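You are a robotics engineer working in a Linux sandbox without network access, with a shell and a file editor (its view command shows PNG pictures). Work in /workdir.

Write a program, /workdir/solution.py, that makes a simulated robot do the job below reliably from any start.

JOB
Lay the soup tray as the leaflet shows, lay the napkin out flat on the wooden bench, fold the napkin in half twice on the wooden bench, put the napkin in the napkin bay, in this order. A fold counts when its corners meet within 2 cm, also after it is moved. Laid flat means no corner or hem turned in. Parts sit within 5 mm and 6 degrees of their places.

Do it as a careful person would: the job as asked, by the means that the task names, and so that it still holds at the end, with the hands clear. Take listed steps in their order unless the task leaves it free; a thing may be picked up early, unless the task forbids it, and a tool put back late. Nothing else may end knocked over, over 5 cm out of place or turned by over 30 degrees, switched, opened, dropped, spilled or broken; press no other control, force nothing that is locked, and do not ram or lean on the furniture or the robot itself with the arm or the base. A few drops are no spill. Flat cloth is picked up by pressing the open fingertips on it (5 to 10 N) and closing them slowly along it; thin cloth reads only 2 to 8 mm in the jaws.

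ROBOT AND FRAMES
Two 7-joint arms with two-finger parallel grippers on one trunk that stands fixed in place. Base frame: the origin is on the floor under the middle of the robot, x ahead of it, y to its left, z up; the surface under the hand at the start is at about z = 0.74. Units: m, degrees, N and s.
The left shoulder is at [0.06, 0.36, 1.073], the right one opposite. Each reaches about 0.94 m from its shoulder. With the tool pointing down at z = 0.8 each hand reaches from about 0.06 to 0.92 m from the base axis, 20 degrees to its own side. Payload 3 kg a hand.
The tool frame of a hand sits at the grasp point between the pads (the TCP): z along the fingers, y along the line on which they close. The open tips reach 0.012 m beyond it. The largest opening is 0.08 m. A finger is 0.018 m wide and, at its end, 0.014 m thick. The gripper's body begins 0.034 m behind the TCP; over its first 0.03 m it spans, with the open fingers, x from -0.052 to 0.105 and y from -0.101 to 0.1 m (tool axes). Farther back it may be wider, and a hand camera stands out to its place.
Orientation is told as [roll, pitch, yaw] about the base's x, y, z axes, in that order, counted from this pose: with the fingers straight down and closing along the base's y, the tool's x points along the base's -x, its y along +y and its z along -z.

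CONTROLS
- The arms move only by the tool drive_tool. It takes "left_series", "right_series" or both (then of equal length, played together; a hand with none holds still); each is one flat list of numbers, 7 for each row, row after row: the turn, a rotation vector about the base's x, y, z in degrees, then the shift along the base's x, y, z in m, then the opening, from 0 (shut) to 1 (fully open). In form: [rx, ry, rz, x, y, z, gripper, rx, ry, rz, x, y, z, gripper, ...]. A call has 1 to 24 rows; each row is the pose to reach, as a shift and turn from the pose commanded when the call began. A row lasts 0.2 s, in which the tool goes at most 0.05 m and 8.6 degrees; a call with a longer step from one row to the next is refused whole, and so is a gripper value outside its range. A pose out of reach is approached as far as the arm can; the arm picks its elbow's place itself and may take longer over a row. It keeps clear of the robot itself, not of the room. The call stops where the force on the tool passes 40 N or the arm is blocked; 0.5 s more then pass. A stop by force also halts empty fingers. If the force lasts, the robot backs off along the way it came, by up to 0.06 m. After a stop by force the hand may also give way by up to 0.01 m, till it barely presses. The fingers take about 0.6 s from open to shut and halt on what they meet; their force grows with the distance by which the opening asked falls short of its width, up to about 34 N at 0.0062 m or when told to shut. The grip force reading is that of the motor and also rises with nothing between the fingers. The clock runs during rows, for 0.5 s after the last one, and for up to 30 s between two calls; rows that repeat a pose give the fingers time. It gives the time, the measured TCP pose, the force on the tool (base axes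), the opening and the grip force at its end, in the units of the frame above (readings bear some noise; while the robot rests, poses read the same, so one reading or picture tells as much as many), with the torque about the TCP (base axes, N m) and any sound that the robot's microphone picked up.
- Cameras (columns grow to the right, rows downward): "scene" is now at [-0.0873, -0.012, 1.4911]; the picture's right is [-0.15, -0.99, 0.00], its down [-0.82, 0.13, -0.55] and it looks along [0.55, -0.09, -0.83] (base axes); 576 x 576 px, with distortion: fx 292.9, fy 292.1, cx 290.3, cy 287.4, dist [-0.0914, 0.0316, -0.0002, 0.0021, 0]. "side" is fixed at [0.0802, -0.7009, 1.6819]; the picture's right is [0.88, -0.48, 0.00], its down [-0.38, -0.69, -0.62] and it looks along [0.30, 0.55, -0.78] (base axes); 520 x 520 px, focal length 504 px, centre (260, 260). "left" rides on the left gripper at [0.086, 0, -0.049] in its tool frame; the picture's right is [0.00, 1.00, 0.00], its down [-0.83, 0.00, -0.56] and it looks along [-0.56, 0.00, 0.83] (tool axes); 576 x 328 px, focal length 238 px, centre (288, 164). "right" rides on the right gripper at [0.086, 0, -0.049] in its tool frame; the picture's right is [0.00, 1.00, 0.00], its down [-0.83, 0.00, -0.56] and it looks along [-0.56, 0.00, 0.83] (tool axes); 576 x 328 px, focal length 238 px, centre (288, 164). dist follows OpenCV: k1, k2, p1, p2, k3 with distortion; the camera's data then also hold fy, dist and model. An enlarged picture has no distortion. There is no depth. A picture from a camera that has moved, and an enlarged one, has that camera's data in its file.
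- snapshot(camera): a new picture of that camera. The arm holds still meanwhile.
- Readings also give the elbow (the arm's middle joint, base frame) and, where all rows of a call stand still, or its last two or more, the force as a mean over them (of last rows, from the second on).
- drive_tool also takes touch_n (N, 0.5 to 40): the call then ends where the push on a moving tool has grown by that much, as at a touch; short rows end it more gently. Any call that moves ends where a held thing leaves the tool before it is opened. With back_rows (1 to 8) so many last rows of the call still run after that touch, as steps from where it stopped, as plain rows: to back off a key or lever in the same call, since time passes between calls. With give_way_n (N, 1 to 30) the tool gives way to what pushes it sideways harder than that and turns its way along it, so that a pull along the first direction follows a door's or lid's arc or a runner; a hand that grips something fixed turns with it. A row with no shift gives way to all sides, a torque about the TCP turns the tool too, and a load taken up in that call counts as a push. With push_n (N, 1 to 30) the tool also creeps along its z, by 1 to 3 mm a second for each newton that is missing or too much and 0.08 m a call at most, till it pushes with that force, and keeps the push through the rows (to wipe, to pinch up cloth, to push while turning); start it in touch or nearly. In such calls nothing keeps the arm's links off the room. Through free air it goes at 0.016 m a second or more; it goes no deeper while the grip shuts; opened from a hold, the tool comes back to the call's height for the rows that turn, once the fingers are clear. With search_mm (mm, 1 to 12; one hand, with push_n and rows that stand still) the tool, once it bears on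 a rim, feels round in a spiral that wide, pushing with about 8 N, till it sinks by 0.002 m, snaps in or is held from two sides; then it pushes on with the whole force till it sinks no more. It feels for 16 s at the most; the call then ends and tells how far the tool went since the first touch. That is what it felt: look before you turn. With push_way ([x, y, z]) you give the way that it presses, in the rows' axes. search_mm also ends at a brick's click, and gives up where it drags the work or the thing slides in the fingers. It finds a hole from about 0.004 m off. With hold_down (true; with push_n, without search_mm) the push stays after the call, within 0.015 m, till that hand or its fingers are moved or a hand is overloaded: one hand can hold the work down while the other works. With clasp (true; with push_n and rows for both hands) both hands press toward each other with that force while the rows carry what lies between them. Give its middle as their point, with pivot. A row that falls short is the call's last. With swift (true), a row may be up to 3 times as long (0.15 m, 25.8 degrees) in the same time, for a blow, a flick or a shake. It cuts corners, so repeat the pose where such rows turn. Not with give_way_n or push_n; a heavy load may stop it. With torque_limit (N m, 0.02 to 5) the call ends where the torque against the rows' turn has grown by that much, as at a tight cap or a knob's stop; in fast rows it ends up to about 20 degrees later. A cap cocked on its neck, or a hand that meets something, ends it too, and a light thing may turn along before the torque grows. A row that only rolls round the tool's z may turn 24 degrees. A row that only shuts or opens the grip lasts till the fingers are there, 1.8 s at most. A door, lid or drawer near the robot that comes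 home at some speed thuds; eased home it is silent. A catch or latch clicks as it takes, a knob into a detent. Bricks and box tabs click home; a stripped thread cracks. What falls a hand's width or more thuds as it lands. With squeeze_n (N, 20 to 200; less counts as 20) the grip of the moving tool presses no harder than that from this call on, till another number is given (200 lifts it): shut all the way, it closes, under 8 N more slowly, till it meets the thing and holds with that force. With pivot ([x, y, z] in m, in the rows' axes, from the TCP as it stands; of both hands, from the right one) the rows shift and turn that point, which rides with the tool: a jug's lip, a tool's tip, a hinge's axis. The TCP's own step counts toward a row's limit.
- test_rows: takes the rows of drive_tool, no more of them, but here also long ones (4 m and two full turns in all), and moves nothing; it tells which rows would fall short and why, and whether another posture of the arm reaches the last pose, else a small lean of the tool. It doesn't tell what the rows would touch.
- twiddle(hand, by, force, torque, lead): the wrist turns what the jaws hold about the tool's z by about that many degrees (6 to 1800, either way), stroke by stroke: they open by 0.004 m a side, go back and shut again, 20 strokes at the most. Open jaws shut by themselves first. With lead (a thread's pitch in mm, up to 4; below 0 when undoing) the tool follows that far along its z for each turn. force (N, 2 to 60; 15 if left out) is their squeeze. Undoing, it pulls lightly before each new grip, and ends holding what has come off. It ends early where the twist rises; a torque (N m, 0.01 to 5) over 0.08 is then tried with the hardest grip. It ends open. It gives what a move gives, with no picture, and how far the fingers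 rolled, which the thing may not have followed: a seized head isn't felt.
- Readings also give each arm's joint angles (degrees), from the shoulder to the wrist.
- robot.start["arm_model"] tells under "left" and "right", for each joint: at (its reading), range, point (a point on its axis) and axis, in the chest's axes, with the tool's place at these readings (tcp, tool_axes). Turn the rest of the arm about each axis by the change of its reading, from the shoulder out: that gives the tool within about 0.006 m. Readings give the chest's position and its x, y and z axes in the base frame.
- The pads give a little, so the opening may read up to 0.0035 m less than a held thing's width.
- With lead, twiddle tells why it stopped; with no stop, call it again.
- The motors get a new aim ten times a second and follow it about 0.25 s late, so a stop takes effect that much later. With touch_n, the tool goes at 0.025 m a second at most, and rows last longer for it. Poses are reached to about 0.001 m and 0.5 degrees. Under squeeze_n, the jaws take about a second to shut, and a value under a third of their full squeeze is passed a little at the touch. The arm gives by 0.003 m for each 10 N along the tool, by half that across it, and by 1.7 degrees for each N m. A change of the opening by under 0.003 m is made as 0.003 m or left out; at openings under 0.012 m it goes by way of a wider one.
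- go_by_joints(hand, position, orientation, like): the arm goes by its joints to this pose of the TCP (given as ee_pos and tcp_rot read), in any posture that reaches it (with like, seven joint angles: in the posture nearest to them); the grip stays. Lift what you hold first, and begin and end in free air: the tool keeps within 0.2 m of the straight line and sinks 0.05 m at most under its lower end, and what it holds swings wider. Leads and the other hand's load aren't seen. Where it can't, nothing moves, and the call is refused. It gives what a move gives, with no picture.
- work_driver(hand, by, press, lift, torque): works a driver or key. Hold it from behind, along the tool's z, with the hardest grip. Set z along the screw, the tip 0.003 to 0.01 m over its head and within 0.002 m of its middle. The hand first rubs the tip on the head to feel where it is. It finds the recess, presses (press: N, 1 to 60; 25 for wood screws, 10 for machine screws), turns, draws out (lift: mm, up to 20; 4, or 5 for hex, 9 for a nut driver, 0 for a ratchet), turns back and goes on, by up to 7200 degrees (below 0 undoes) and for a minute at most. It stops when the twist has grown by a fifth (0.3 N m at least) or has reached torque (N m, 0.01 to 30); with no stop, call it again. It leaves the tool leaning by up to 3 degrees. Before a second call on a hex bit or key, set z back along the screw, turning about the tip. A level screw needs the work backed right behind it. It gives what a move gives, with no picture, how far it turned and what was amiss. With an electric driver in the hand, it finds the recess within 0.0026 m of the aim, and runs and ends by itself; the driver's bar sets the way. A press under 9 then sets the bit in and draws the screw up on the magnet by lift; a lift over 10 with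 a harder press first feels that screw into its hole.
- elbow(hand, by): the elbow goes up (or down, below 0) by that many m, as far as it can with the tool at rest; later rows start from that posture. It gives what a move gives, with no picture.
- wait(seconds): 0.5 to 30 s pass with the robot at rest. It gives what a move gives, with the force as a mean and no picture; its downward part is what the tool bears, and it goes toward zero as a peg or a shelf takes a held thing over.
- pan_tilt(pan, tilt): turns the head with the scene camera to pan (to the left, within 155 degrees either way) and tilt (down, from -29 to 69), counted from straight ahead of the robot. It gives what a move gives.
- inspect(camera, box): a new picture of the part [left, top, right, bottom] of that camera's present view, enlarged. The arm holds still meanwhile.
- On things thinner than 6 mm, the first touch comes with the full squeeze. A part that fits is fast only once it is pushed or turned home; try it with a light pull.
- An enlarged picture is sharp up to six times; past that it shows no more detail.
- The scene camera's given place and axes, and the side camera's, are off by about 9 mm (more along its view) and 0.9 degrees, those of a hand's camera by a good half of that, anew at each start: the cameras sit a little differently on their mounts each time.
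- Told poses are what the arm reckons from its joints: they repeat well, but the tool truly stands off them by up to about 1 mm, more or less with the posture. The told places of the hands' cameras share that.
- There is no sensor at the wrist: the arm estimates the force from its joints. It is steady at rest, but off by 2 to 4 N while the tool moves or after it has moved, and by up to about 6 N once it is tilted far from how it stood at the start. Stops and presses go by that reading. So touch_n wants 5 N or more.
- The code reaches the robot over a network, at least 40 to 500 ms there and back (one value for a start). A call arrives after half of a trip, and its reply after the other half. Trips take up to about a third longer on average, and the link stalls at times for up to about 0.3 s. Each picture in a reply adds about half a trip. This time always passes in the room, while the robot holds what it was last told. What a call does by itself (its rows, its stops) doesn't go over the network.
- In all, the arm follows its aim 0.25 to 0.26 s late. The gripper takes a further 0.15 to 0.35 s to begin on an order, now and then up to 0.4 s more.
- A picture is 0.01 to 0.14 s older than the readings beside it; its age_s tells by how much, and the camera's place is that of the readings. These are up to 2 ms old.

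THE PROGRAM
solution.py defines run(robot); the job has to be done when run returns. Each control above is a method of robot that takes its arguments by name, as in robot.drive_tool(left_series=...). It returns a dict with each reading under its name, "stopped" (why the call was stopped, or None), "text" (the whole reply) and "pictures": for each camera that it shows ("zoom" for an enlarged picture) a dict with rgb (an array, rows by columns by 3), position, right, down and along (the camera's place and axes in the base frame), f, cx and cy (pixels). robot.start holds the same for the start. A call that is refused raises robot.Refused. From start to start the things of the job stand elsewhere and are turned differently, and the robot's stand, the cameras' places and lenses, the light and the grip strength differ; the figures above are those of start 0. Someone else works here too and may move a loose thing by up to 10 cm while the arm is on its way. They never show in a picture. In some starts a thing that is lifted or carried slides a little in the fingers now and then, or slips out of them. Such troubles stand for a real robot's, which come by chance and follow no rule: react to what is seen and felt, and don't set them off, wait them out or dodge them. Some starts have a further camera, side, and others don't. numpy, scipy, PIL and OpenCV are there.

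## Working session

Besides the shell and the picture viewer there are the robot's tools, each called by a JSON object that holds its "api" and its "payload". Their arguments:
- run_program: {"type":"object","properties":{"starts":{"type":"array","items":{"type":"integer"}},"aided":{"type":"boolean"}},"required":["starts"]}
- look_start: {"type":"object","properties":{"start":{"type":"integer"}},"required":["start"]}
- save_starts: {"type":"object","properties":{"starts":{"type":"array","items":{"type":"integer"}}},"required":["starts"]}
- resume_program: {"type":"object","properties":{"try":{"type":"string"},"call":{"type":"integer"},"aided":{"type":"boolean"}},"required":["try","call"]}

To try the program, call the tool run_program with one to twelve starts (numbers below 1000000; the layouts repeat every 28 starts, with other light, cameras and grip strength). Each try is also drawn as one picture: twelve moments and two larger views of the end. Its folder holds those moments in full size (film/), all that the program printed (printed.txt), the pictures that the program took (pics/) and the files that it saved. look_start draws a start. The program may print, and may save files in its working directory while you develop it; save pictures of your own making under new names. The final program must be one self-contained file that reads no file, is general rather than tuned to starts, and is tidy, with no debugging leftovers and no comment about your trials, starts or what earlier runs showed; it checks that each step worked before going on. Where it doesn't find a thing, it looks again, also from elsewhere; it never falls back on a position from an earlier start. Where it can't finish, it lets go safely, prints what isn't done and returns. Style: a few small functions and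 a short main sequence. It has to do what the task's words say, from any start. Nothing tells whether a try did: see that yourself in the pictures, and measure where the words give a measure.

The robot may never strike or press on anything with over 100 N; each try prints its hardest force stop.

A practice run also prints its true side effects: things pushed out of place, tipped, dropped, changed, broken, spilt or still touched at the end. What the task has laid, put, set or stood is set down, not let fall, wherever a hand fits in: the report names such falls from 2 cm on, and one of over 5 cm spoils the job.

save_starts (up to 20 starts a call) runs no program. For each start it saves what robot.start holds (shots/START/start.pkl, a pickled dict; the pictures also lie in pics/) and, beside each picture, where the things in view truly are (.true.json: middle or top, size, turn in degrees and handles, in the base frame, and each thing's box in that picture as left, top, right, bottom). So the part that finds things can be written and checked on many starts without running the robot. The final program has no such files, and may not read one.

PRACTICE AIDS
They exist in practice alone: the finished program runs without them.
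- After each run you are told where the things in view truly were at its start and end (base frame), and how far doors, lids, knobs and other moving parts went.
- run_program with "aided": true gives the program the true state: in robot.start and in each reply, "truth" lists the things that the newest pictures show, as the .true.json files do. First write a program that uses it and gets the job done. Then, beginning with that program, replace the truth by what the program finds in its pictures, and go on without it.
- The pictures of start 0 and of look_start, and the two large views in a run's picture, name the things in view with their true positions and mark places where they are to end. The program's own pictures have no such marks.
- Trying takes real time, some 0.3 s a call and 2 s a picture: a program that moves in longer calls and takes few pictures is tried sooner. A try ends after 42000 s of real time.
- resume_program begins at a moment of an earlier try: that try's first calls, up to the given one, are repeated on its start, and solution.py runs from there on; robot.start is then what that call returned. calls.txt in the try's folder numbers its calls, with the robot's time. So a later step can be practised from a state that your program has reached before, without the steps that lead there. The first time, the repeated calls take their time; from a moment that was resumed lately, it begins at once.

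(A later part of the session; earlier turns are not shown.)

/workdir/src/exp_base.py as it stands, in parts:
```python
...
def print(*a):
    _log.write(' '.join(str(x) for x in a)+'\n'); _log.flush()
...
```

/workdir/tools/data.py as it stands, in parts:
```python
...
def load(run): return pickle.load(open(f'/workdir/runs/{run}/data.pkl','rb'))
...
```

```bash
cd /workdir; cat part/25_arms.py; cat dev/hooks.py | head -150
```

```text
# ---------------------------------------------------------------- the arms

SHOULDER = {"left": np.array([0.06, 0.36, 1.073]), "right": np.array([0.06, -0.36, 1.073])}
LENS, SIGHT = np.array([0.086, 0.0, -0.049]), unit(np.array([-0.56, 0.0, 0.83]))
FULLY_OPEN = 0.08


def box(low, high, pitch=0.012):
    return np.array(list(itertools.product(*(np.linspace(a, b, int((b - a) / pitch) + 2) for a, b in zip(low, high)))))


BODY = np.vstack([box((-0.021, -0.102, -0.036), (0.021, 0.102, -0.035)), box((-0.02, -0.1, -0.105), (0.02, 0.1, -0.06), 0.04),
                  box((-0.053, -0.017, -0.08), (-0.03, 0.017, -0.035), 0.02), box((0.07, -0.016, -0.07), (0.104, 0.016, -0.042), 0.02),
                  box((-0.045, -0.045, -0.15), (0.045, 0.045, -0.11), 0.05), box((-0.08, -0.08, -0.24), (0.08, 0.08, -0.17), 0.08)])
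FINGER = np.vstack([box((-0.009, 0, -0.008), (0.009, 0.014, 0.012), 0.007), box((-0.01, 0.008, -0.035), (0.01, 0.026, -0.024), 0.01)])


def fingers(opening):
    return [(FINGER + [0, opening / 2, 0]) * [1, side, 1] for side in (-1, 1)]


def hand_points(opening):
    return np.vstack([BODY, *fingers(opening)])


def yaw_and_lean(hand, position, rotation):
    """The tool's yaw, taken within the range of the arm's last joint, that range's middle, and the tool's lean."""
    lean = swing(-UP, rotation[:, 2])
    middle = heading(position - 0.2 * rotation[:, 2] - SHOULDER[hand]) + (45 if hand == "right" else -45)
    yaw = middle + (heading(-(lean.T @ rotation)[:, 0]) - middle + 180) % 360 - 180
    return yaw, middle, Rot.from_matrix(lean).as_rotvec()


def stretch(hand, position, rotation):
    """How near the elbow is to fully bent or fully straight: 0 is easy, from 1 on the pose is out of reach."""
    wrist = position - 0.207 * rotation[:, 2] - SHOULDER[hand]
    along = wrist @ rotation[:, 2]
    span = np.hypot(along, np.linalg.norm(wrist - along * rotation[:, 2]) - 0.088)
    return max(0, (0.29 - span) / 0.06, (span - 0.64) / 0.065)


def strain(hand, position, rotation):
    """The same for the elbow and the last joint together."""
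    yaw, middle, _ = yaw_and_lean(hand, position, rotation)
    return max(stretch(hand, position, rotation), (abs(yaw - middle) - 100) / 45)


def eased(hand, position, rotation):
    """The pose, leant towards or away from the shoulder as far as it takes to bring it well within reach."""
    across = np.cross(UP, position - SHOULDER[hand])
    for lean in sorted(range(-40, 41, 2), key=abs):
        if stretch(hand, position, turn(across, lean) @ rotation) < 0.75:
            return position, turn(across, lean) @ rotation
    return position, rotation


def between(hand, start, end, shares):
    """Poses on the way from start to end, turning the way round that the last joint allows."""
    (yaw0, _, lean0), (yaw1, _, lean1) = yaw_and_lean(hand, *start[:2]), yaw_and_lean(hand, *end[:2])
    return [(start[0] + s * (end[0] - start[0]),
             Rot.from_rotvec(lean0 + s * (lean1 - lean0)).as_matrix() @ tool(yaw0 + s * (yaw1 - yaw0))) for s in shares]


def viewpoint(target, span, yaw, slant):
    """The tool's pose from which its camera looks at target, slant degrees off straight down."""
    rotation = tool(yaw, 34 - slant)
    return target - rotation @ (span * SIGHT + LENS), rotation


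class Arms:
    """The robot, its latest readings and what has been learnt of its hand cameras."""

    def __init__(self, robot):
        self.robot, self.state = robot, dict(robot.start)
        self.opening = {hand: FULLY_OPEN for hand in HANDS}
        self.mount = {hand: np.zeros(6) for hand in HANDS}
        self.wood = {hand: np.array([0.22, 0.35]) for hand in HANDS}

    def pose(self, hand):
        rotation = Rot.from_euler("xyz", self.state[hand + "_tcp_rot"], degrees=True).as_matrix() @ DOWN
        return np.array(self.state[hand + "_ee_pos"]), rotation

    def width(self, hand):
        return self.state[hand + "_gripper_width"]

    def path(self, goals, step, rows):
        """Rows of (position, rotation, opening) for each hand; None in a goal keeps what was before."""
        now = {hand: (*self.pose(hand), self.opening[hand]) for hand in goals[0]}
        path = {hand: [] for hand in now}
        for goal in goals:
            ends = {hand: tuple(a if b is None else b for a, b in itertools.zip_longest(now[hand], goal[hand])) for hand in now}
            count = rows
            for hand in now:
                sweep = [Rot.from_matrix(r) for _, r in between(hand, now[hand], ends[hand], np.linspace(0, 1, 7))]
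                degrees = 6 * max(np.degrees((a.inv() * b).magnitude()) for a, b in zip(sweep, sweep[1:]))
                count = max(count, int(degrees / 8) + 1, int(np.linalg.norm(ends[hand][0] - now[hand][0]) / step) + 1)
            shares = np.arange(1, count + 1) / count
            for hand in now:
                openings = now[hand][2] + shares * (ends[hand][2] - now[hand][2])
                path[hand] += [(*p, o) for p, o in zip(between(hand, now[hand], ends[hand], shares), openings)]
            now = ends
        return path

    def go(self, *goals, step=0.045, rows=1, hold=0, **options):
        """Drive through the goals, each {hand: (position, rotation, opening)}. Returns why it stopped, or None."""
        path = {hand: way + way[-1:] * hold for hand, way in self.path(goals, step, rows).items()}
        origin = {hand: self.pose(hand) for hand in path}
        for first in range(0, len(next(iter(path.values()))), 24):
            series = {}
            for hand, way in path.items():
                part, (position, rotation) = way[first:first + 24], origin[hand]
                series[hand + "_series"] = [float(v) for p, r, opening in part for v in (
                    *Rot.from_matrix(r @ rotation.T).as_rotvec(degrees=True), *(p - position), np.clip(opening / FULLY_OPEN, 0, 1))]
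                origin[hand], self.opening[hand] = part[-1][:2], part[-1][2]
            self.state.update(self.robot.drive_tool(**series, **options))
            note_move(self, path, origin, options)  # DEV
            if self.state["stopped"]:
                return self.state["stopped"]
            if "push_n" not in options and not all(self.is_at(hand, *origin[hand]) for hand in path):
                return "fell short"
        return None

    def shut(self, hands):
        """Shut the fingers till they grip with their full force."""
        for _ in range(4):
            if not self.go({hand: (None, None, 0.0) for hand in hands}, hold=2) and all(
                    self.state[hand + "_grip_force"] > 15 for hand in hands):
                return

    def is_at(self, hand, position, rotation):
        here, turned = self.pose(hand)
        return np.linalg.norm(here - position) < 0.008 and Rot.from_matrix(turned @ rotation.T).magnitude() < 0.06

    def repose(self, hand, position, rotation):
        """Go by the joints, through free air, into the arm's natural posture for this pose."""
        yaw, middle, _ = yaw_and_lean(hand, position, rotation)
        side = 1 if hand == "right" else -1
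        like = [side * (middle - side * 45), 10, 0, 125, 0, 45, side * (middle - yaw) - 45]
        try:
            self.state.update(self.robot.go_by_joints(
                hand=hand, position=position.tolist(), like=[float(joint) for joint in like],
                orientation=Rot.from_matrix(rotation @ DOWN).as_euler("xyz", degrees=True).tolist()))
            note("repose", hand, position, self.state[hand + "_joint angles"])  # DEV
        except self.robot.Refused:
            note("repose refused", hand, position)  # DEV
            return False
        return self.is_at(hand, position, rotation)

    def look(self, hand, part=None):
        """A picture by this hand's camera, or an enlarged part of one, with its own fingers masked out."""
        reply = self.robot.snapshot(camera=hand) if part is None else self.robot.inspect(camera=hand, box=part)
        view = View(reply["pictures"][hand if part is None else "zoom"], self.mount[hand], self.wood[hand])
        position, rotation = self.pose(hand)
        for finger in fingers(self.width(hand)):
            view.free &= ~view.cover(finger @ rotation.T + position, 7)
        note_view(self, hand, reply, view)  # DEV
        return view


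# ---- dev hooks
import time as _time, pickle as _pickle, os as _os
np.set_printoptions(suppress=True, precision=4, linewidth=200)
_KIND={'straw bowl stand':'stand','clay soup bowl':'bowl','soup bowl lid':'lid','sauce dish':'dish','cork coaster':'coaster','red clay tumbler':'tumbler','salt shaker':'shaker'}
_D={'log':None,'truth':[],'n':0,'t0':_time.time(),'sim':0,'calls':0}
def _fmt(x):
    if isinstance(x,(float,np.floating)): return '%.4g'%x
    if isinstance(x,(tuple,list)): return '('+' '.join(_fmt(y) for y in x)+')'
    if isinstance(x,np.ndarray): return '['+' '.join(_fmt(y) for y in np.round(x.astype(float),4).ravel())+']'
    return str(x)
def note(*a):
    line=' '.join(_fmt(x) for x in a)
    if _os.environ.get('OFFLINE'):
        if _os.environ['OFFLINE']=='1': print(line)
        return
    if _D['log'] is None: _D['log']=open('log.txt','a')
    _D['log'].write(line+'\n'); _D['log'].flush()
def note_move(arms,path,origin,options):
    s=arms.state; _D['sim']=s['time_s']
    note('  go t=%.1f r=%d'%(s['time_s'],_time.time()-_D['t0']),s['stopped'] or '',options or '',*[(h[0],np.array(s[h+'_ee_pos']),np.array(s[h+'_tcp_rot']),'err',round(1000*np.linalg.norm(s[h+'_ee_pos']-origin[h][0]),1),np.array(s[h+'_contact_force']),s[h+'_gripper_width'],s[h+'_grip_force']) for h in path])
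def note_view(arms,hand,reply,view):
    _D['n']+=1; _D['truth']=reply.get('truth') or []
    note('  view',_D['n'],hand,np.array(arms.state[hand+'_joint angles']))
    pic=dict(view.picture); pic['rgb']=cv2.imencode('.png',pic['rgb'])[1]
    pic.update(tcp=arms.pose(hand),width=arms.width(hand),mount=arms.mount[hand],wood=arms.wood[hand],truth=_D['truth'],hand=hand)
    _pickle.dump(pic,open('view%03d.pkl'%_D['n'],'wb'))
def _true(piece):
    T=[t for t in _D['truth'] if _KIND.get(t['name'])==piece.kind]
    if not T: return ''
    t=min(T,key=lambda t:distance(t['centre'],piece.middle))
    return 'true err %s tilt %s'%(_fmt(((piece.middle-t['centre'])*1000).round(1)),t['tilt'])
def note_piece(tag,piece,before=None):
    note(' ',tag,piece.kind,piece.middle,'tilt %.1f m %.2f c %.2f'%(piece.tilt(),piece.match,getattr(piece,'colour',-1)),'' if before is None else ('moved',((piece.middle-before.middle)*1000).round(1)),_true(piece))
def note_tray(tag,tray,quality,mount=None):
    T=[t for t in _D['truth'] if t['name']=='soup tray']
    note(' ',tag,tray,'q %.2f'%quality,'' if mount is None else np.r_[np.degrees(mount[:3]),mount[3:]*1000].round(2),T and (T[0]['centre'],T[0]['yaw']))
def note_leaflet(L):
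    T=[t for t in _D['truth'] if 'leaflet' in t['name']]
    note('  leaflet',L,T and L-np.r_[T[0]['centre'][:2]-.0965*towards(T[0]['yaw']+90),T[0]['yaw']+90])
def note_held(arms,held,seen):
    s=seen.within(*arms.pose('right')); T=[t for t in _D['truth'] if _KIND.get(t['name'])==held.kind]
    p,R=arms.pose('right')
    tr=T and ((min((np.array(t['centre']) for t in T),key=lambda c:distance(c,seen.middle))-p)@R-held.middle)*1000
    note('  held',held.kind,'seen-model',((s.middle-held.middle)*1000).round(1),'turn %.1f m %.2f'%(angle(s.axis,held.axis),seen.match),'true-model',tr if len(T)==0 else tr.round(1))
def _nap():
    T=[t for t in _D['truth'] if t['name']=='napkin']
    if not T: return 'napkin unseen'
    K=np.array(T[0]['own_corners']); _D['K']=K
    d=[int(round(1000*np.linalg.norm(K[i]-K[j]))) for i,j in ((0,1),(1,2),(2,3),(3,0),(0,2),(1,3))]
    return 'NAP open %.2f top %.3f d %s K %s'%(T[0]['lies_open'],T[0]['top_z'],d,(K*1000).round().astype(int).tolist())
def note_sheet(sheet):
    note(' sheet v%d share %.3f whole %d'%(_D['n'],sheet.share,sheet.whole),sheet.middle,_nap())
def note_cloth(arms,tag):
    if not _D.get('watch'): return note(' ',tag,[arms.width(h) for h in HANDS])
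    r=arms.robot.snapshot(camera='scene'); _D['truth']=r.get('truth') or []
    note(' ',tag,[arms.width(h) for h in HANDS],_nap())
def _snap(arms,tag,cams):
    _D['k']=_D.get('k',0)+1
    for c in cams:
        r=arms.robot.snapshot(camera=c); cv2.imwrite('s%03d_%s_%s.jpg'%(_D['k'],tag.replace(' ','_'),c[0]),r['pictures'][c]['rgb'][...,::-1])
def _off(hold):
    K=_D['K']; out=[]
    for h,c in hold.corners().items():
        k=K[np.argsort(np.linalg.norm(K[:,:2]-c,axis=1))[:2]]
        out.append([(int(1000*(q[:2]-c)@towards(hold.way)),int(1000*(q[:2]-c)@towards(hold.line)),int(1000*(q[2]-BENCH))) for q in k if distance(q,c)<0.1])
    return out
def note_snap(arms,tag,end=None,cams=HANDS):
    if _D.get('watch') and tag in _D.get('snaps',()): _snap(arms,tag,cams)
    if tag in ('low','down') and tag not in _D.get('snaps',()): return
    note_cloth(arms,tag)
    if end is not None and 'K' in _D and _D.get('watch'): note('  OFF',_off(end))
def note_corners(hold,corners):
    _nap(); K=_D.get('K')
    note('  corners',*[None if c is None else ('moved',((c-e)*1000).round(0),'err',None if K is None else ((c-K[np.linalg.norm(K[:,:2]-c,axis=1).argmin(),:2])*1000).round(0)) for c,e in zip(corners,hold.corners().values())])
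def note_fold(n):
    note('STAGE',n,'t=%d'%_D['sim'],_nap())
```

```bash
cd /workdir; for s in 0 1 3 5 6 11 12 13 15 21 23 25; do echo "== $s"; grep -B4 "could not be carried" runs/060_start$s/log.txt | cut -c1-230 | head -12; done | head -90
```

```text
== 0
  go t=164.3 r=582   (l [0.511 0.2754 0.7541] [0.2 0.1 -156.8] err 0.9 [0.8 0.3 5.1] 0.002 25.1) (r [0.3023 0.1872 0.7533] [-0.1 0 23.6] err 0.9 [-0.8 1 4.5] 0.0017 19.8)
  pinched (0.002 0.0017) NAP open 0.49 top 0.773 d [263, 124, 262, 119, 329, 242] K [[284, 209, 740], [522, 320, 741], [612, 235, 741], [372, 131, 756]]
  go t=171.1 r=637   (l [0.7198 0.4381 1.028] [-0.5 -0.3 -89.2] err 16.4 [-0.5 0.1 -1.9] 0.0019 25.3) (r [0.6956 0.2024 1.03] [-2.6 -20.4 86.7] err 62.3 [0.7 0.3 -1.5] 0.0014 19)
  hang (0.0019 0.0014) NAP open 0.17 top 1.035 d [266, 200, 281, 206, 355, 326] K [[682, 200, 998], [713, 464, 979], [721, 477, 780], [704, 197, 793]]
TROUBLE the napkin could not be carried
--
  go t=315.6 r=1271   (l [0.3928 0.3372 0.7562] [0.1 -2.3 -78.5] err 0.1 [0.1 -0.8 -1] 0.002 15.5) (r [0.4314 0.1417 0.7602] [0.2 -2.4 101.9] err 1.5 [0.3 0.2 0.5] 0.0022 14.1)
  pinched (0.002 0.0022) NAP open 0.42 top 0.775 d [221, 196, 123, 152, 272, 173] K [[373, 363, 745], [433, 150, 741], [611, 231, 756], [513, 303, 741]]
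  go t=319.0 r=1294   (l [0.6025 0.4027 1.032] [0.1 -2.4 -74.5] err 168.4 [-0.2 -0.8 -1.2] 0.002 14.2) (r [0.634 0.2027 1.032] [0.4 -9 104.6] err 207.2 [-1.5 0.2 -1.5] 0.0022 14.3)
  hang (0.002 0.0022) NAP open 0.14 top 1.032 d [212, 217, 276, 249, 356, 312] K [[582, 428, 1014], [630, 222, 1003], [642, 152, 798], [597, 422, 766]]
TROUBLE the napkin could not be carried
--
== 1
  go t=150.7 r=507   (l [0.4448 0.2732 0.7567] [0.2 -13.4 -78.7] err 1.5 [-3.3 -0.6 -3.1] 0.0022 3) (r [0.4667 0.1627 0.7541] [0.1 -13.2 101.6] err 2.1 [-1.1 -0.3 2.4] 0.002 19)
  pinched (0.0022 0.002) NAP open 0.39 top 0.772 d [96, 43, 236, 235, 68, 277] K [[444, 244, 762], [460, 152, 740], [481, 190, 742], [654, 349, 763]]
  go t=155.2 r=541   (l [0.6723 0.3265 1.03] [-0.3 -13.3 -79.2] err 112.7 [-0.9 -1.5 -2.3] 0.0022 2.9) (r [0.6608 0.2008 1.029] [-0.1 -16.3 100.6] err 145.9 [-0.5 -0.4 0] 0.002 19.2)
  hang (0.0022 0.002) NAP open 0.15 top 1.039 d [116, 231, 206, 272, 310, 274] K [[679, 298, 1035], [658, 190, 999], [684, 122, 780], [715, 325, 767]]
TROUBLE the napkin could not be carried
--
  go t=237.6 r=957 stopped in row 1 (left hand): the arm was blocked (arm near the other arm); the commanded pose is now the measured one  (l [0.6159 0.3262 0.7581] [-0.2 -10.2 -145.6] err 0.8 [-0.8 -0.7 0.6] 0.003 10.8) (r [0.505
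  pinched (0.003 0.002) NAP open 0.26 top 0.783 d [78, 116, 167, 232, 79, 283] K [[493, 227, 742], [493, 149, 741], [572, 234, 742], [685, 357, 741]]
  go t=240.0 r=977   (l [0.6315 0.3054 0.8598] [-0.1 -10.4 -146.1] err 228.2 [-3.2 -2.7 -2.6] 0.0027 9.9) (r [0.518 0.2298 0.8559] [0 -10.7 34] err 358.5 [-1.2 1.1 -0.2] 0.002 14.9)
  hang (0.0027 0.002) NAP open 0.20 top 0.877 d [104, 121, 117, 222, 137, 227] K [[504, 205, 834], [520, 161, 741], [589, 260, 741], [692, 306, 772]]
TROUBLE the napkin could not be carried
--
== 3
  go t=262.0 r=1036   (l [0.5613 0.3013 0.7616] [0.3 -13.9 175.3] err 2.5 [-0.5 -0.6 6.9] 0.0024 35) (r [0.4532 0.3098 0.7578] [0.3 -14.5 -4.4] err 0.2 [0.3 -1 -0.4] 0.0017 42.6)
  pinched (0.0024 0.0017) NAP open 0.18 top 0.787 d [58, 13, 59, 15, 61, 58] K [[432, 296, 752], [437, 239, 741], [450, 239, 742], [435, 291, 766]]
  go t=265.9 r=1068   (l [0.5552 0.2158 1.034] [-0.1 -14.2 175.3] err 242.3 [-0.5 0 -0.8] 0.0017 31.4) (r [0.4445 0.231 1.019] [-0.2 -14.5 -4.7] err 216.7 [-0.3 0.7 -1.4] 0.0017 42.2)
  hang (0.0017 0.0017) NAP open 0.15 top 1.024 d [99, 146, 187, 67, 228, 74] K [[474, 147, 941], [440, 218, 881], [460, 255, 741], [504, 200, 914]]
TROUBLE the napkin could not be carried
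--
  go t=362.1 r=1530   (l [0.586 0.3387 0.7593] [0.3 -12.7 -98.9] err 0.9 [-0.5 2.1 6.2] 0.0082 27.5) (r [0.5677 0.2214 0.7544] [-0.2 -12.9 82] err 1 [-0.4 2.5 6.7] 0.002 32.7)
  pinched (0.0082 0.002) NAP open 0.27 top 0.777 d [58, 44, 91, 173, 83, 128] K [[583, 378, 749], [598, 323, 741], [562, 298, 741], [536, 212, 755]]
  go t=366.0 r=1570   (l [0.7575 0.3493 1.033] [-0.1 -12.4 -85.6] err 39.6 [-0.2 -0.6 0.6] 0.0041 10.7) (r [0.7536 0.2217 1.034] [-23.1 -33.3 103.5] err 65.5 [-0.7 2.7 0] 0.002 32.6)
  hang (0.0041 0.002) NAP open 0.12 top 1.045 d [235, 187, 197, 168, 267, 290] K [[751, 385, 1007], [779, 404, 774], [777, 219, 800], [737, 218, 993]]
TROUBLE the napkin could not be carried
--
== 5
  go t=175.6 r=626   (l [0.6229 0.4516 0.7546] [0 -0.1 -141] err 1.1 [0.8 0.7 3.8] 0.0018 24.7) (r [0.4592 0.3198 0.7553] [0.1 -7.2 38.9] err 0.8 [-1 0.8 6.5] 0.0034 24.6)
  pinched (0.0018 0.0034) NAP open 0.31 top 0.784 d [53, 234, 156, 166, 282, 139] K [[455, 241, 741], [501, 268, 741], [621, 469, 747], [480, 404, 763]]
  go t=181.6 r=690   (l [0.67 0.5065 1.029] [0.2 -1 -91.8] err 50.5 [1.4 -2.7 0.3] 0.0017 25.2) (r [0.6523 0.2896 1.029] [-7 -27.5 87.2] err 121 [0.3 -0.2 -1.5] 0.0032 24.2)
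  hang (0.0017 0.0032) NAP open 0.20 top 1.050 d [61, 211, 161, 149, 268, 91] K [[695, 263, 939], [669, 313, 962], [656, 516, 1018], [612, 361, 1015]]
TROUBLE the napkin could not be carried
--
  go t=265.9 r=1047   (l [0.6322 0.4645 0.7546] [-0.3 0.1 -147.6] err 1 [0.2 -0.3 3.5] 0.0014 27.6) (r [0.4468 0.3474 0.7567] [0.1 -12.2 32.8] err 0.7 [-1.5 0.7 3.9] 0.0024 25.8)
  pinched (0.0014 0.0024) NAP open 0.38 top 0.774 d [136, 278, 219, 191, 390, 141] K [[378, 262, 747], [513, 278, 744], [697, 486, 741], [490, 417, 757]]
  go t=273.0 r=1096   (l [0.6611 0.5346 1.029] [0.3 -0.3 -82.2] err 2.3 [0 -1.9 -0.9] 0.0014 27.6) (r [0.6839 0.3082 1.03] [-23.8 -36.3 106.4] err 12 [0.8 0.7 -0.4] 0.0023 26.1)
  hang (0.0014 0.0023) NAP open 0.19 top 1.037 d [76, 269, 207, 164, 322, 140] K [[709, 251, 933], [670, 304, 894], [665, 570, 931], [643, 380, 1009]]
TROUBLE the napkin could not be carried
--
== 6
  go t=109.5 r=390   (l [0.5752 0.3673 0.7573] [0 -13.1 -88.3] err 0.8 [-3 1.7 6.8] 0.0068 15.9) (r [0.5781 0.2536 0.756] [-0.2 -13.2 91.4] err 1 [-2.4 -1.1 3.9] 0.002 16.8)
  pinched (0.0068 0.002) NAP open 0.35 top 0.773 d [122, 69, 218, 151, 106, 262] K [[580, 339, 770], [511, 242, 743], [580, 237, 741], [710, 412, 745]]
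  go t=112.6 r=415   (l [0.6664 0.3959 1.026] [-0.2 -13.3 -83.4] err 127.5 [-1 -0.1 -0.1] 0.0037 8.3) (r [0.6734 0.2673 1.028] [-10.4 -27.9 98.7] err 172.2 [-2.7 -2.8 0.5] 0.002 17.2)
  hang (0.0037 0.002) NAP open 0.15 top 1.035 d [167, 185, 239, 257, 110, 120] K [[657, 367, 1035], [623, 392, 873], [673, 265, 998], [694, 363, 781]]
TROUBLE the napkin could not be carried
--
  go t=175.5 r=709   (l [0.6746 0.4131 0.7547] [-0.1 -6.1 -123.5] err 1 [0.6 1.4 3] 0.0029 22.8) (r [0.5838 0.2765 0.7564] [-0.1 -14.9 56.3] err 0.9 [-2.3 -1.1 4.7] 0.0022 15)
  pinched (0.0029 0.0022) NAP open 0.33 top 0.767 d [170, 25, 170, 91, 192, 156] K [[670, 384, 749], [540, 274, 742], [530, 252, 748], [694, 296, 744]]
  go t=178.9 r=740   (l [0.7551 0.4257 1.027] [-0.1 -6.1 -103.6] err 77.5 [-0.5 -0.7 -1.1] 0.0029 22.7) (r [0.7076 0.256 1.028] [-8.2 -31.5 77.6] err 138.3 [-1.9 -1.5 1.2] 0.0022 15.1)
  hang (0.0029 0.0022) NAP open 0.15 top 1.041 d [173, 235, 190, 166, 201, 78] K [[760, 397, 1021], [734, 375, 851], [663, 221, 1013], [765, 310, 880]]
TROUBLE the napkin could not be carried
--
== 11
== 12
  go t=143.2 r=461   (l [0.6818 0.4211 0.754] [-0.1 -3.1 -140.1] err 0.9 [-1.8 0.4 5.8] 0.0018 24.7) (r [0.54 0.3044 0.7552] [0 -14.7 39.7] err 1.2 [0.5 0.8 5] 0.0022 22)
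  pinched (0.0018 0.0022) NAP open 0.45 top 0.762 d [192, 278, 255, 141, 395, 112] K [[574, 134, 741], [506, 314, 741], [707, 506, 741], [609, 271, 741]]
  go t=147.7 r=494   (l [0.7645 0.4323 1.03] [-0.1 -4 -103.3] err 42.6 [-2.6 -2.2 -0.7] 0.0018 25.1) (r [0.7099 0.2452 1.03] [-6 -29.9 75.1] err 132.6 [1 -0.9 -0.4] 0.0022 21.9)
  hang (0.0018 0.0022) NAP open 0.11 top 1.036 d [210, 247, 206, 243, 313, 325] K [[691, 233, 775], [693, 238, 985], [818, 450, 962], [766, 464, 763]]
TROUBLE the napkin could not be carried
--
  go t=209.6 r=751   (l [0.7006 0.4065 0.7561] [0.2 -3.1 -129.7] err 0.6 [-2.5 -0.5 1.1] 0.0025 30.4) (r [0.5807 0.2634 0.7566] [0.1 -11.9 50.1] err 0.6 [0.2 0.6 2] 0.0022 26.1)
  pinched (0.0025 0.0022) NAP open 0.23 top 0.774 d [137, 155, 77, 130, 64, 230] K [[671, 301, 741], [696, 434, 765], [608, 309, 742], [548, 260, 741]]
  go t=214.0 r=801   (l [0.7743 0.436 1.032] [0 -3.5 -95] err 41.4 [-1.4 -0.8 -0.6] 0.0025 30.9) (r [0.755 0.2456 1.034] [-25.2 -39.6 97] err 92.7 [2.6 -1.2 0.1] 0.0022 26.2)
  hang (0.0025 0.0022) NAP open 0.16 top 1.043 d [133, 194, 48, 121, 82, 241] K [[786, 363, 938], [762, 490, 969], [732, 308, 909], [735, 262, 896]]
TROUBLE the napkin could not be carried
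--
== 13
  go t=111.5 r=358   (l [0.5715 0.3174 0.7561] [0.2 -15.3 -62.2] err 1.2 [0 -0.3 4.6] 0.0026 39.1) (r [0.6183 0.2298 0.7554] [-0.4 -15 118] err 1.7 [2.8 0.5 3.1] 0.0019 39.5)
  pinched (0.0026 0.0019) NAP open 0.41 top 0.774 d [197, 170, 243, 206, 38, 363] K [[597, 335, 742], [634, 141, 741], [579, 302, 750], [731, 491, 742]]
  go t=114.7 r=386   (l [0.6639 0.3726 1.028] [-0.3 -14.8 -65] err 121.1 [0.3 -1.3 -0.7] 0.0026 39) (r [0.7027 0.274 1.027] [-31.4 -26.7 128.2] err 101.9 [0.4 2.8 -2.1] 0.0019 38.9)
  hang (0.0026 0.0019) NAP open 0.16 top 1.035 d [150, 156, 242, 134, 196, 243] K [[629, 268, 851], [735, 233, 951], [671, 357, 1021], [643, 382, 782]]
TROUBLE the napkin could not be carried
--
  go t=243.2 r=1003   (l [0.5896 0.3051 0.7553] [0.1 -14.4 -72.9] err 1.3 [-1.7 -0.7 4.6] 0.0019 25.1) (r [0.6204 0.2033 0.7559] [-0.4 -14.5 107.1] err 1.1 [1.3 -0.3 6.4] 0.0019 27.5)
  pinched (0.0019 0.0019) NAP open 0.41 top 0.773 d [212, 241, 199, 176, 51, 354] K [[599, 375, 741], [595, 163, 754], [555, 401, 747], [733, 489, 753]]
  go t=246.2 r=1027   (l [0.6898 0.3567 1.028] [-0.3 -15.2 -74.7] err 115.1 [-0.1 -1.3 -0.1] 0.0019 25.3) (r [0.7107 0.2467 1.028] [-21.5 -28.7 115] err 115.6 [1.1 -1.2 -1.7] 0.0019 27.2)
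  hang (0.0019 0.0019) NAP open 0.12 top 1.040 d [208, 188, 183, 150, 230, 268] K [[703, 256, 776], [702, 219, 981], [639, 393, 949], [727, 404, 789]]
```

```bash
cd /workdir; cat > tools/seq.py <<'EOF'
import sys,re,glob
for d in sorted(glob.glob('/workdir/runs/%s_start*'%sys.argv[1]),key=lambda d:int(d.split('start')[-1])):
    out=[]
    try: L=open(d+'/log.txt').read().splitlines()
    except: continue
    for l in L:
        if l.startswith(' sheet'):
            m=re.search(r'v(\d+) share ([\d.]+) whole (\d)',l)
            s='v%s:%.2f'%(m[1],float(m[2]))
            if out and out[-1].startswith('v'): out[-1]=s
            else: out.append(s)
        elif l.startswith('choice') and 'None' not in l:
            m=re.search(r'choice ([\d.]+) \(\(\[(\S+) (\S+)\] (\S+) (\S+) (\S+)\) \((.*?)\)',l)
            out.append('2H(sc%.2f L%d s%s w%d c%d'%(float(m[1]),float(m[4]),m[5],2000*float(m[6]),len(m[7].split())))
        elif l.startswith('lay '):
            m=re.search(r'lay \(\[(\S+) (\S+)\] (\S+)',l); out[-1]+=' >L%d)'%float(m[3])
        elif l.startswith('by one'): out.append('1H')
        elif l.startswith('TROUBLE'): out.append('!'+{'carried':'carry','napkin':'miss','even':'uneven','down':'down'}.get(l.split()[-1],l[8:40]) if 'cannot get' not in l else '!get')
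        elif l.startswith('STAGE'): out.append('**'+' '.join(l.split()[:3]))
    print(d.split('_')[-1],' '.join(out))
EOF
python tools/seq.py 060; sed -n 1,40p dev/exp/e54.py; ls -l --time-style=full-iso runs/060_start*/log.txt | awk '{print $7,$9}'
```

```text
start0 v11:0.35 1H v12:0.42 2H(sc0.10 L65 s-1 w208 c0 >L10) v14:0.56 2H(sc0.16 L23 s1 w226 c1 >L110) !carry v16:0.32 1H v17:0.40 1H v18:0.29 2H(sc0.14 L62 s-1 w129 c0 >L10) v20:0.45 2H(sc0.18 L101 s1 w203 c1 >L110) !carry v22:0.19 1H v23:0.35 2H(sc0.13 L58 s-1 w220 c0 >L10) !carry v27:0.26 1H v28:0.36 1H !miss v29:0.36 1H v30:0.32 1H v31:0.27 2H(sc0.19 L58 s-1 w182 c0 >L10) v33:0.34
start1 v11:0.28 1H v12:0.46 2H(sc0.17 L23 s1 w226 c0 >L100) !miss v13:0.44 2H(sc0.23 L101 s1 w131 c2 >L100) !carry v15:0.22 1H v16:0.32 2H(sc0.12 L33 s1 w150 c1 >L110) !carry v17:0.25 2H(sc0.04 L33 s1 w117 c0 >L100) !carry v19:0.15 1H v20:0.41 2H(sc0.13 L104 s1 w124 c0 >L100) !carry v21:0.33 2H(sc0.05 L16 s1 w139 c0 >L100) !carry v23:0.27 1H v24:0.38 2H(sc0.08 L41 s1 w169 c0 >L100) !carry v26:0.27 1H !carry v30:0.15 1H v31:0.31 1H v32:0.41
start3 v11:0.37 1H v12:0.60 2H(sc0.40 L24 s1 w255 c2 >L80) v14:0.97 **STAGE 0 t=138 v19:0.49 **STAGE 1 t=185 v22:0.20 **STAGE 2 t=234 !uneven v23:0.19 2H(sc0.09 L-4 s1 w124 c1 >L150) !carry v24:0.19 1H !miss v25:0.19 1H v26:0.32 2H(sc0.23 L81 s1 w136 c1 >L100) !carry v28:0.25 1H v29:0.41 2H(sc0.04 L75 s-1 w116 c0 >L10) !carry v31:0.20 1H v32:0.31 1H v33:0.28 2H(sc0.14 L75 s-1 w140 c0 >L10) !carry v34:0.18 1H v35:0.27
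start5 v11:0.34 1H !get v12:0.34 1H v13:0.28 1H v14:0.37 2H(sc0.21 L38 s1 w216 c0 >L120) !carry v16:0.33 1H v17:0.40 2H(sc0.23 L32 s1 w228 c0 >L120) !carry v19:0.35 1H v20:0.38 2H(sc0.10 L53 s-1 w173 c0 >L10) !carry v22:0.15 1H v23:0.33 2H(sc0.06 L54 s-1 w166 c0 >L10) !carry v25:0.30 1H v26:0.28 2H(sc0.20 L37 s1 w201 c0 >L120) !carry v28:0.32 1H v29:0.38
start6 v11:0.28 1H v12:0.39 2H(sc0.09 L91 s1 w132 c1 >L120) !carry v13:0.22 1H v14:0.38 2H(sc0.19 L56 s1 w179 c0 >L110) !carry v15:0.25 1H v16:0.51 1H !miss v17:0.53 1H v18:0.31 2H(sc0.09 L55 s-1 w189 c0 >L10) !down v20:0.35 2H(sc0.11 L34 s1 w127 c1 >L120) !carry v21:0.23 2H(sc0.04 L43 s1 w120 c0 >L110) !carry v23:0.24 1H v24:0.47 2H(sc0.18 L28 s1 w143 c1 >L110) !carry v26:0.26 1H v27:0.38 2H(sc0.11 L40 s1 w190 c0 >L110) !carry v28:0.23 1H v29:0.34
start11 v11:0.37 1H !miss v12:0.37 1H v13:0.55 1H v14:0.50 1H v15:0.40 1H v16:0.59 1H v17:0.51 1H v18:0.59 2H(sc0.05 L84 s1 w197 c0 >L100) !miss v19:0.54 1H v20:0.41 1H !miss v21:0.40 1H v22:0.41 1H !miss v23:0.40 1H v24:0.30 1H v25:0.41 1H v26:0.36 1H v27:0.41 1H v28:0.53 2H(sc0.08 L13 s-1 w131 c0 >L10) !miss v29:0.50
start12 v11:0.27 1H v12:0.53 2H(sc0.31 L34 s1 w239 c1 >L110) !miss v13:0.51 2H(sc0.27 L39 s1 w195 c1 >L110) !carry v15:0.32 1H v16:0.26 2H(sc0.10 L50 s1 w197 c1 >L110) !carry v17:0.28 1H v18:0.44 2H(sc0.08 L76 s1 w119 c0 >L110) !miss v19:0.42 2H(sc0.05 L70 s1 w202 c0 >L110) !miss v20:0.41 2H(sc0.07 L75 s1 w119 c0 >L110) !carry v21:0.29 1H v22:0.42 2H(sc0.07 L11 s-1 w124 c0 >L10) v24:0.56 2H(sc0.18 L99 s-1 w128 c1 >L10) !carry v26:0.27 1H !miss v27:0.29 1H v28:0.34 2H(sc0.16 L38 s-1 w163 c1 >L10) !carry v30:0.24
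start13 v11:0.34 1H v12:0.47 2H(sc0.12 L117 s1 w116 c0 >L100) !carry v13:0.25 1H v14:0.28 1H v15:0.45 1H v16:0.48 2H(sc0.08 L107 s1 w120 c0 >L100) !carry v17:0.24 1H v18:0.27 1H v19:0.31 1H v20:0.32 1H v21:0.49 2H(sc0.21 L81 s1 w205 c0 >L100) !carry v22:0.34 1H v23:0.47 2H(sc0.15 L66 s-1 w239 c0 >L10) !carry v25:0.38 1H !miss v26:0.39 1H v27:0.35 2H(sc0.05 L44 s1 w236 c0 >L100) !miss v28:0.35
start15 v11:0.28 1H v12:0.27 1H v13:0.47 2H(sc0.14 L111 s1 w125 c1 >L120) !miss v14:0.46 2H(sc0.04 L50 s1 w234 c1 >L100) !miss v15:0.46 1H !miss v16:0.46 2H(sc0.18 L109 s1 w142 c1 >L110) !carry v17:0.32 1H v18:0.39 2H(sc0.34 L52 s1 w275 c1 >L80) v20:0.52 2H(sc0.23 L52 s-1 w139 c1 >L10) !miss v21:0.51 2H(sc0.11 L50 s-1 w123 c0 >L10) !carry v22:0.25 1H v23:0.29 1H v24:0.36 2H(sc0.22 L56 s1 w216 c1 >L110) !carry v25:0.28 1H v26:0.35 1H !miss v27:0.35 1H v28:0.31
start21 v11:0.28 1H v12:0.42 2H(sc0.21 L64 s-1 w224 c0 >L10) v13:0.70 2H(sc0.23 L105 s-1 w228 c0 >L10) v14:0.98 2H(sc0.41 L101 s-1 w265 c2 >L70) !miss v15:0.97 2H(sc0.30 L97 s-1 w221 c1 >L10) !carry v17:0.25 1H v18:0.31 2H(sc0.21 L36 s-1 w117 c1 >L10) !carry v20:0.23 1H v21:0.21 1H v22:0.17 1H v23:0.34 1H v24:0.40 2H(sc0.06 L66 s-1 w129 c0 >L10) !miss v25:0.38 2H(sc0.04 L68 s-1 w162 c0 >L10) !carry v27:0.33 1H v28:0.35
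start23 v11:0.34 1H !miss v12:0.34 1H v13:0.25 1H v14:0.32 2H(sc0.23 L77 s1 w135 c1 >L110) !miss v15:0.31 1H !miss v16:0.31 1H v17:0.29 1H v18:0.36 2H(sc0.15 L114 s1 w125 c0 >L110) !miss v19:0.35 1H v20:0.36 2H(sc0.07 L32 s1 w117 c0 >L110) !carry v21:0.25 1H !miss v22:0.27 1H v23:0.33 2H(sc0.16 L33 s1 w139 c0 >L110) !carry v24:0.31 2H(sc0.12 L31 s1 w116 c0 >L110) !carry v26:0.25 1H v27:0.37 1H !miss v28:0.37
start25 v11:0.32 1H v12:0.44 2H(sc0.08 L66 s-1 w171 c0 >L10) !carry v14:0.25 1H v15:0.39 2H(sc0.10 L67 s-1 w182 c0 >L10) !carry v20:0.00
def rows_to(arms,seq):
    out={}
    for h in HANDS:
        p0,R0=arms.pose(h)
        out[h+'_series']=[float(v) for poses in seq for v in (*Rot.from_matrix(poses[h][1]@R0.T).as_rotvec(degrees=True),*(poses[h][0]-p0),0.5)]
    return out
def pairhold(mid,line,lean,half=0.06):
    return Hold({'left':mid+half*towards(line),'right':mid-half*towards(line)},line+90,dict(zip(HANDS,lean)))
def run(robot):
    bench=Bench(Arms(robot)); arms=bench.arms; res=[]; first=True
    s=start_no(robot); y=(0.0,0.2,0.28,0.36)[s%4]
    for line in (-10,10,30,50,70,90,110,130)[s//4%2::2]:
      for x in (0.36,0.42,0.48,0.54,0.60):
        mid=np.array([x,y]); H=pairhold(mid,line,(15,15),0.12).at(0,0.22)
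        arms.go({'right':(np.array([0.40,-0.2,1.05]),tool(line))})
        ok=arms.repose('left',*H['left']) and arms.repose('right',*H['right'])
        if not ok: note('R',x,y,line,'norepose'); continue
        out=[]
        for lean in ((20,0),(20,5),(20,10),(15,15),(10,20),(5,20),(0,20),(20,20)):
            h=pairhold(mid,line,lean)
            r=robot.test_rows(**rows_to(arms,[pairhold(mid,line,lean,0.09).at(0,0.12),h.at(0,0.04),h.at(0,0.005),h.at(0,0.1),h.at(0,0.28)]))
            if first: note({k:v for k,v in r.items() if k!='pictures'}); first=False
            out.append(r['text'])
        res.append((x,y,line,out)); _pickle.dump(res,open('res.pkl','wb'))
04:14:13.627066857 runs/060_start0/log.txt
04:16:14.891061411 runs/060_start1/log.txt
04:15:33.455063272 runs/060_start11/log.txt
04:08:51.391081328 runs/060_start12/log.txt
04:16:09.951061633 runs/060_start13/log.txt
04:13:40.011068366 runs/060_start15/log.txt
04:14:57.959064866 runs/060_start21/log.txt
04:12:21.463071894 runs/060_start23/log.txt
03:45:24.987144488 runs/060_start25/log.txt
04:16:50.871059795 runs/060_start3/log.txt
04:13:48.519067984 runs/060_start5/log.txt
04:17:41.955057501 runs/060_start6/log.txt
```

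```bash
cd /workdir; for s in 0 1 3 5 6 11 12 13 15 21 23 25; do grep -B1 "missed the napkin" runs/060_start$s/log.txt | grep pinched | sed "s/^/s$s /" | cut -c1-40; done; grep -B7 -m2 "missed the napkin" runs/060_start23/log.txt | cut -c1-330;  grep -B6 -m1 "missed the napkin" runs/060_start15/log.txt | cut -c1-330
```

```text
s0   pinched (0 0.0296) NAP open 0.35 to
s1   pinched (0.002 0) NAP open 0.40 top
s3   pinched (0 0.0296) NAP open 0.20 to
s6   pinched (0 0.0304) NAP open 0.50 to
s11   pinched (0 0.0801) NAP open 0.37 t
s11   pinched (0 0.0018) NAP open 0.52 t
s11   pinched (0 0.0296) NAP open 0.40 t
s11   pinched (0 0.0296) NAP open 0.39 t
s11   pinched (0.0026 0) NAP open 0.47 t
s12   pinched (0 0.0022) NAP open 0.50 t
s12   pinched (0 0.0018) NAP open 0.38 t
s12   pinched (0 0.0018) NAP open 0.38 t
s12   pinched (0 0.0302) NAP open 0.30 t
s13   pinched (0 0.0296) NAP open 0.38 t
s13   pinched (0.0019 0) NAP open 0.33 t
s15   pinched (0 0.0019) NAP open 0.43 t
s15   pinched (0 0.002) NAP open 0.44 to
s15   pinched (0 0.0299) NAP open 0.46 t
s15   pinched (0 0.0019) NAP open 0.48 t
s15   pinched (0 0.0303) NAP open 0.36 t
s21   pinched (0 0.0018) NAP open 0.90 t
s21   pinched (0 0.002) NAP open 0.34 to
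s23   pinched (0 0.08) NAP open 0.35 top
s23   pinched (0 0.002) NAP open 0.28 to
s23   pinched (0 0.03) NAP open 0.31 top
s23   pinched (0 0.0016) NAP open 0.35 t
s23   pinched (0 0.03) NAP open 0.27 top
s23   pinched (0 0.0296) NAP open 0.36 t
repose left [0.8874 0.2882 0.91] (6.3 50.2 -1.6 76.5 -9.6 24 -161.3)
  go t=71.6 r=141   (l [0.8871 0.2881 0.7654] [-0.1 30.1 -175.2] err 1 [0.3 -1.7 1.1] 0.0402 0.1)
  go t=73.2 r=147  {'push_n': 6} (l [0.8894 0.2887 0.7611] [-0.1 30.2 -175.2] err 4.9 [-1.4 -2 1.4] 0.0402 0.1)
  go t=77.6 r=176  {'push_n': 6} (l [0.8945 0.2881 0.7564] [-0.2 30 -175.4] err 7 [0.4 -2.1 5.6] 0.002 0.1)
  go t=78.9 r=184   (l [0.8939 0.2882 0.7565] [-0.2 30.1 -175.2] err 1.1 [-0.8 -1.6 4] 0 9.9)
  go t=80.3 r=192   (l [0.8938 0.2882 0.7566] [-0.2 30 -175.2] err 1.9 [-1.1 -1.9 2.2] 0 9.7)
  pinched (0 0.08) NAP open 0.35 top 0.797 d [83, 129, 170, 120, 134, 197] K [[792, 322, 741], [745, 390, 748], [867, 433, 744], [898, 266, 740]]
TROUBLE the fingers missed the napkin
--
  go t=166.6 r=601   (l [0.5286 0.3315 0.7992] [0.1 -12.7 -102.8] err 0.6 [-1.9 -1.5 0.9] 0.0421 0) (r [0.5022 0.2105 0.7982] [-0.2 -12.7 77.2] err 1.4 [-2.1 0.4 1.4] 0.0421 0)
  go t=167.7 r=606   (l [0.5281 0.3313 0.7656] [0.1 -12.7 -102.8] err 0.4 [0.4 -1 3.4] 0.0421 0) (r [0.5006 0.2113 0.7659] [-0.2 -12.7 77.3] err 0.7 [-1 -0.8 0.8] 0.0421 0)
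  go t=169.3 r=618  {'push_n': 6} (l [0.5279 0.3302 0.7609] [0 -12.7 -102.8] err 4.8 [-0.2 0.5 1.7] 0.0421 0.1) (r [0.501 0.2131 0.7591] [-0.2 -12.7 77.3] err 7 [-0.1 1.5 0.5] 0.0421 0)
  go t=172.5 r=644  {'push_n': 6} (l [0.5444 0.3247 0.7558] [-0.4 -12.5 -102.6] err 5.4 [0.8 -1.2 5.7] 0.0066 2.7) (r [0.5188 0.2117 0.7547] [-0.1 -12.6 77.4] err 5.1 [0.7 -0.6 5.6] 0.0078 0.1)
  go t=173.8 r=652   (l [0.5443 0.3247 0.7558] [-0.3 -12.5 -102.7] err 1 [-1.2 0 4.3] 0 11.7) (r [0.5183 0.2118 0.7548] [-0.2 -12.7 77.4] err 1 [1.3 -1.4 5.3] 0.002 24.2)
  go t=175.2 r=662   (l [0.5443 0.3246 0.7567] [-0.3 -12.5 -102.6] err 1.1 [-0.5 -0.3 1.1] 0 11.4) (r [0.5184 0.2108 0.755] [-0.2 -12.6 77.4] err 2.1 [-0.4 0 3.1] 0.002 24.8)
  pinched (0 0.002) NAP open 0.28 top 0.777 d [27, 93, 68, 127, 73, 146] K [[588, 268, 757], [599, 287, 741], [552, 207, 741], [485, 196, 741]]
TROUBLE the fingers missed the napkin
  go t=133.4 r=500   (l [0.551 0.339 0.765] [-0.1 -13.9 -69] err 0.9 [-0.4 0.5 2.6] 0.0397 0) (r [0.5912 0.234 0.7658] [0.1 -14.3 110.9] err 0.4 [1 1.3 -2] 0.04 0)
  go t=135.0 r=512  {'push_n': 6} (l [0.5508 0.339 0.7618] [-0.1 -14 -69] err 3.2 [-0.9 -0.1 2.7] 0.0397 0) (r [0.5914 0.2379 0.7557] [-0.3 -14.3 110.9] err 10.8 [-1.6 -0.7 5.7] 0.0399 0)
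  go t=138.3 r=537  {'push_n': 6} (l [0.5675 0.3422 0.7558] [0.2 -14.1 -69] err 6.7 [-1.6 -0.2 5.8] 0.0016 0.7) (r [0.6068 0.2438 0.7559] [-0.2 -14.1 111.3] err 0.5 [1.4 -0.4 6.6] 0.0025 2.7)
  go t=139.5 r=546   (l [0.567 0.3425 0.7559] [-0.2 -14.2 -68.9] err 1.1 [-0.5 -0.2 2.2] 0 13) (r [0.6063 0.2439 0.7559] [-0.3 -14 111.3] err 1.1 [1.3 0.7 6.4] 0.0019 30.5)
  go t=140.9 r=554   (l [0.5669 0.3424 0.7563] [-0.3 -14.2 -68.9] err 1.6 [-0.7 -0.4 -1.1] 0 13.5) (r [0.6057 0.2435 0.756] [-0.2 -14.1 111.3] err 2 [1.3 1.9 2.9] 0.0019 29.9)
  pinched (0 0.0019) NAP open 0.43 top 0.770 d [171, 217, 262, 165, 360, 51] K [[586, 191, 741], [559, 360, 741], [684, 537, 745], [513, 339, 741]]
TROUBLE the fingers missed the napkin
```

```bash
cd /workdir; python - <<'EOF'
import pickle,glob,collections,re
C=collections.Counter()
for f in glob.glob('runs/054_start*/res.pkl'):
    for x,y,line,out in pickle.load(open(f,'rb')):
        for t in out: C[re.sub(r'[-\d.]+','#',t)[:420]]+=1
for t,n in C.most_common(6): print(n,t,'\n')
EOF
head -c 900 runs/054_start0/log.txt; grep -m1 "'text'" runs/054_start0/log.txt | cut -c1-900
```

```text
974 every row is in reach 

33 right hand would fall short: row # (row #: the arm would meet the other arm; short by # m and # degrees; no clear posture reaches the last pose from here; it does with the tool turned by [#, #, #] degrees about the base axes) 

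32 right hand would fall short: row # (row #: the arm is stretched; short by # m and # degrees; another posture of the arm reaches the last pose) 

31 right hand would fall short: row #, # (row #: the arm is stretched; short by # m and # degrees; another posture of the arm reaches the last pose) 

13 left hand would fall short: row #, # (row #: the arm would meet the robot's body; short by # m and # degrees; another posture of the arm reaches the last pose) 

13 left hand would fall short: row # (row #: the arm would meet the other arm; short by # m and # degrees; another posture of the arm reaches the last pose) 

  go t=1.6 r=2   (r [0.399 -0.2005 1.05] [-0.1 -0.2 -10.1] err 1.1 [1.5 -0.1 0] 0.08 0)
repose left [0.4727 -0.0199 0.9739] (21.6 16.3 20.1 111.1 2.5 66.4 -149.7)
repose right [0.2473 0.0199 0.9739] (55.3 -14.3 12.4 151 -17.7 41.1 90.8)
{'stopped': None, 'text': 'every row is in reach', 'every row is in reach': ''}
  go t=11.1 r=24   (r [0.3996 -0.2003 1.05] [0.1 -0.1 -9.6] err 0.5 [-0.2 0.9 -0.1] 0.08 0)
repose left [0.5327 -0.0199 0.9739] (23.9 23.9 14.8 99.3 1.3 70.9 -152.2)
repose right [0.3073 0.0199 0.9739] (51 -9.8 9.1 146.9 -19.8 39.3 85)
  go t=16.2 r=35   (r [0.4001 -0.2009 1.049] [0.2 0.1 -10] err 1.1 [-0.5 0.9 -0.4] 0.08 0.1)
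repose left [0.5927 -0.0199 0.9739] (26.1 32.6 9.8 84.9 1.2 76.6 -155.3)
repose right [0.3673 0.0199 0.9739] (39 -4.5 14.8 141.4 -20.7 38.2 79.7)
  go t=21.2 r=56   (r [0.3999 -0.2002 1.05] [0.7 0.1 -9.9] err 0.5 [0.5 1.6 0] 0.08 0)
repose left [0.6527 -{'stopped': None, 'text': 'every row is in reach', 'every row is in reach': ''}
```

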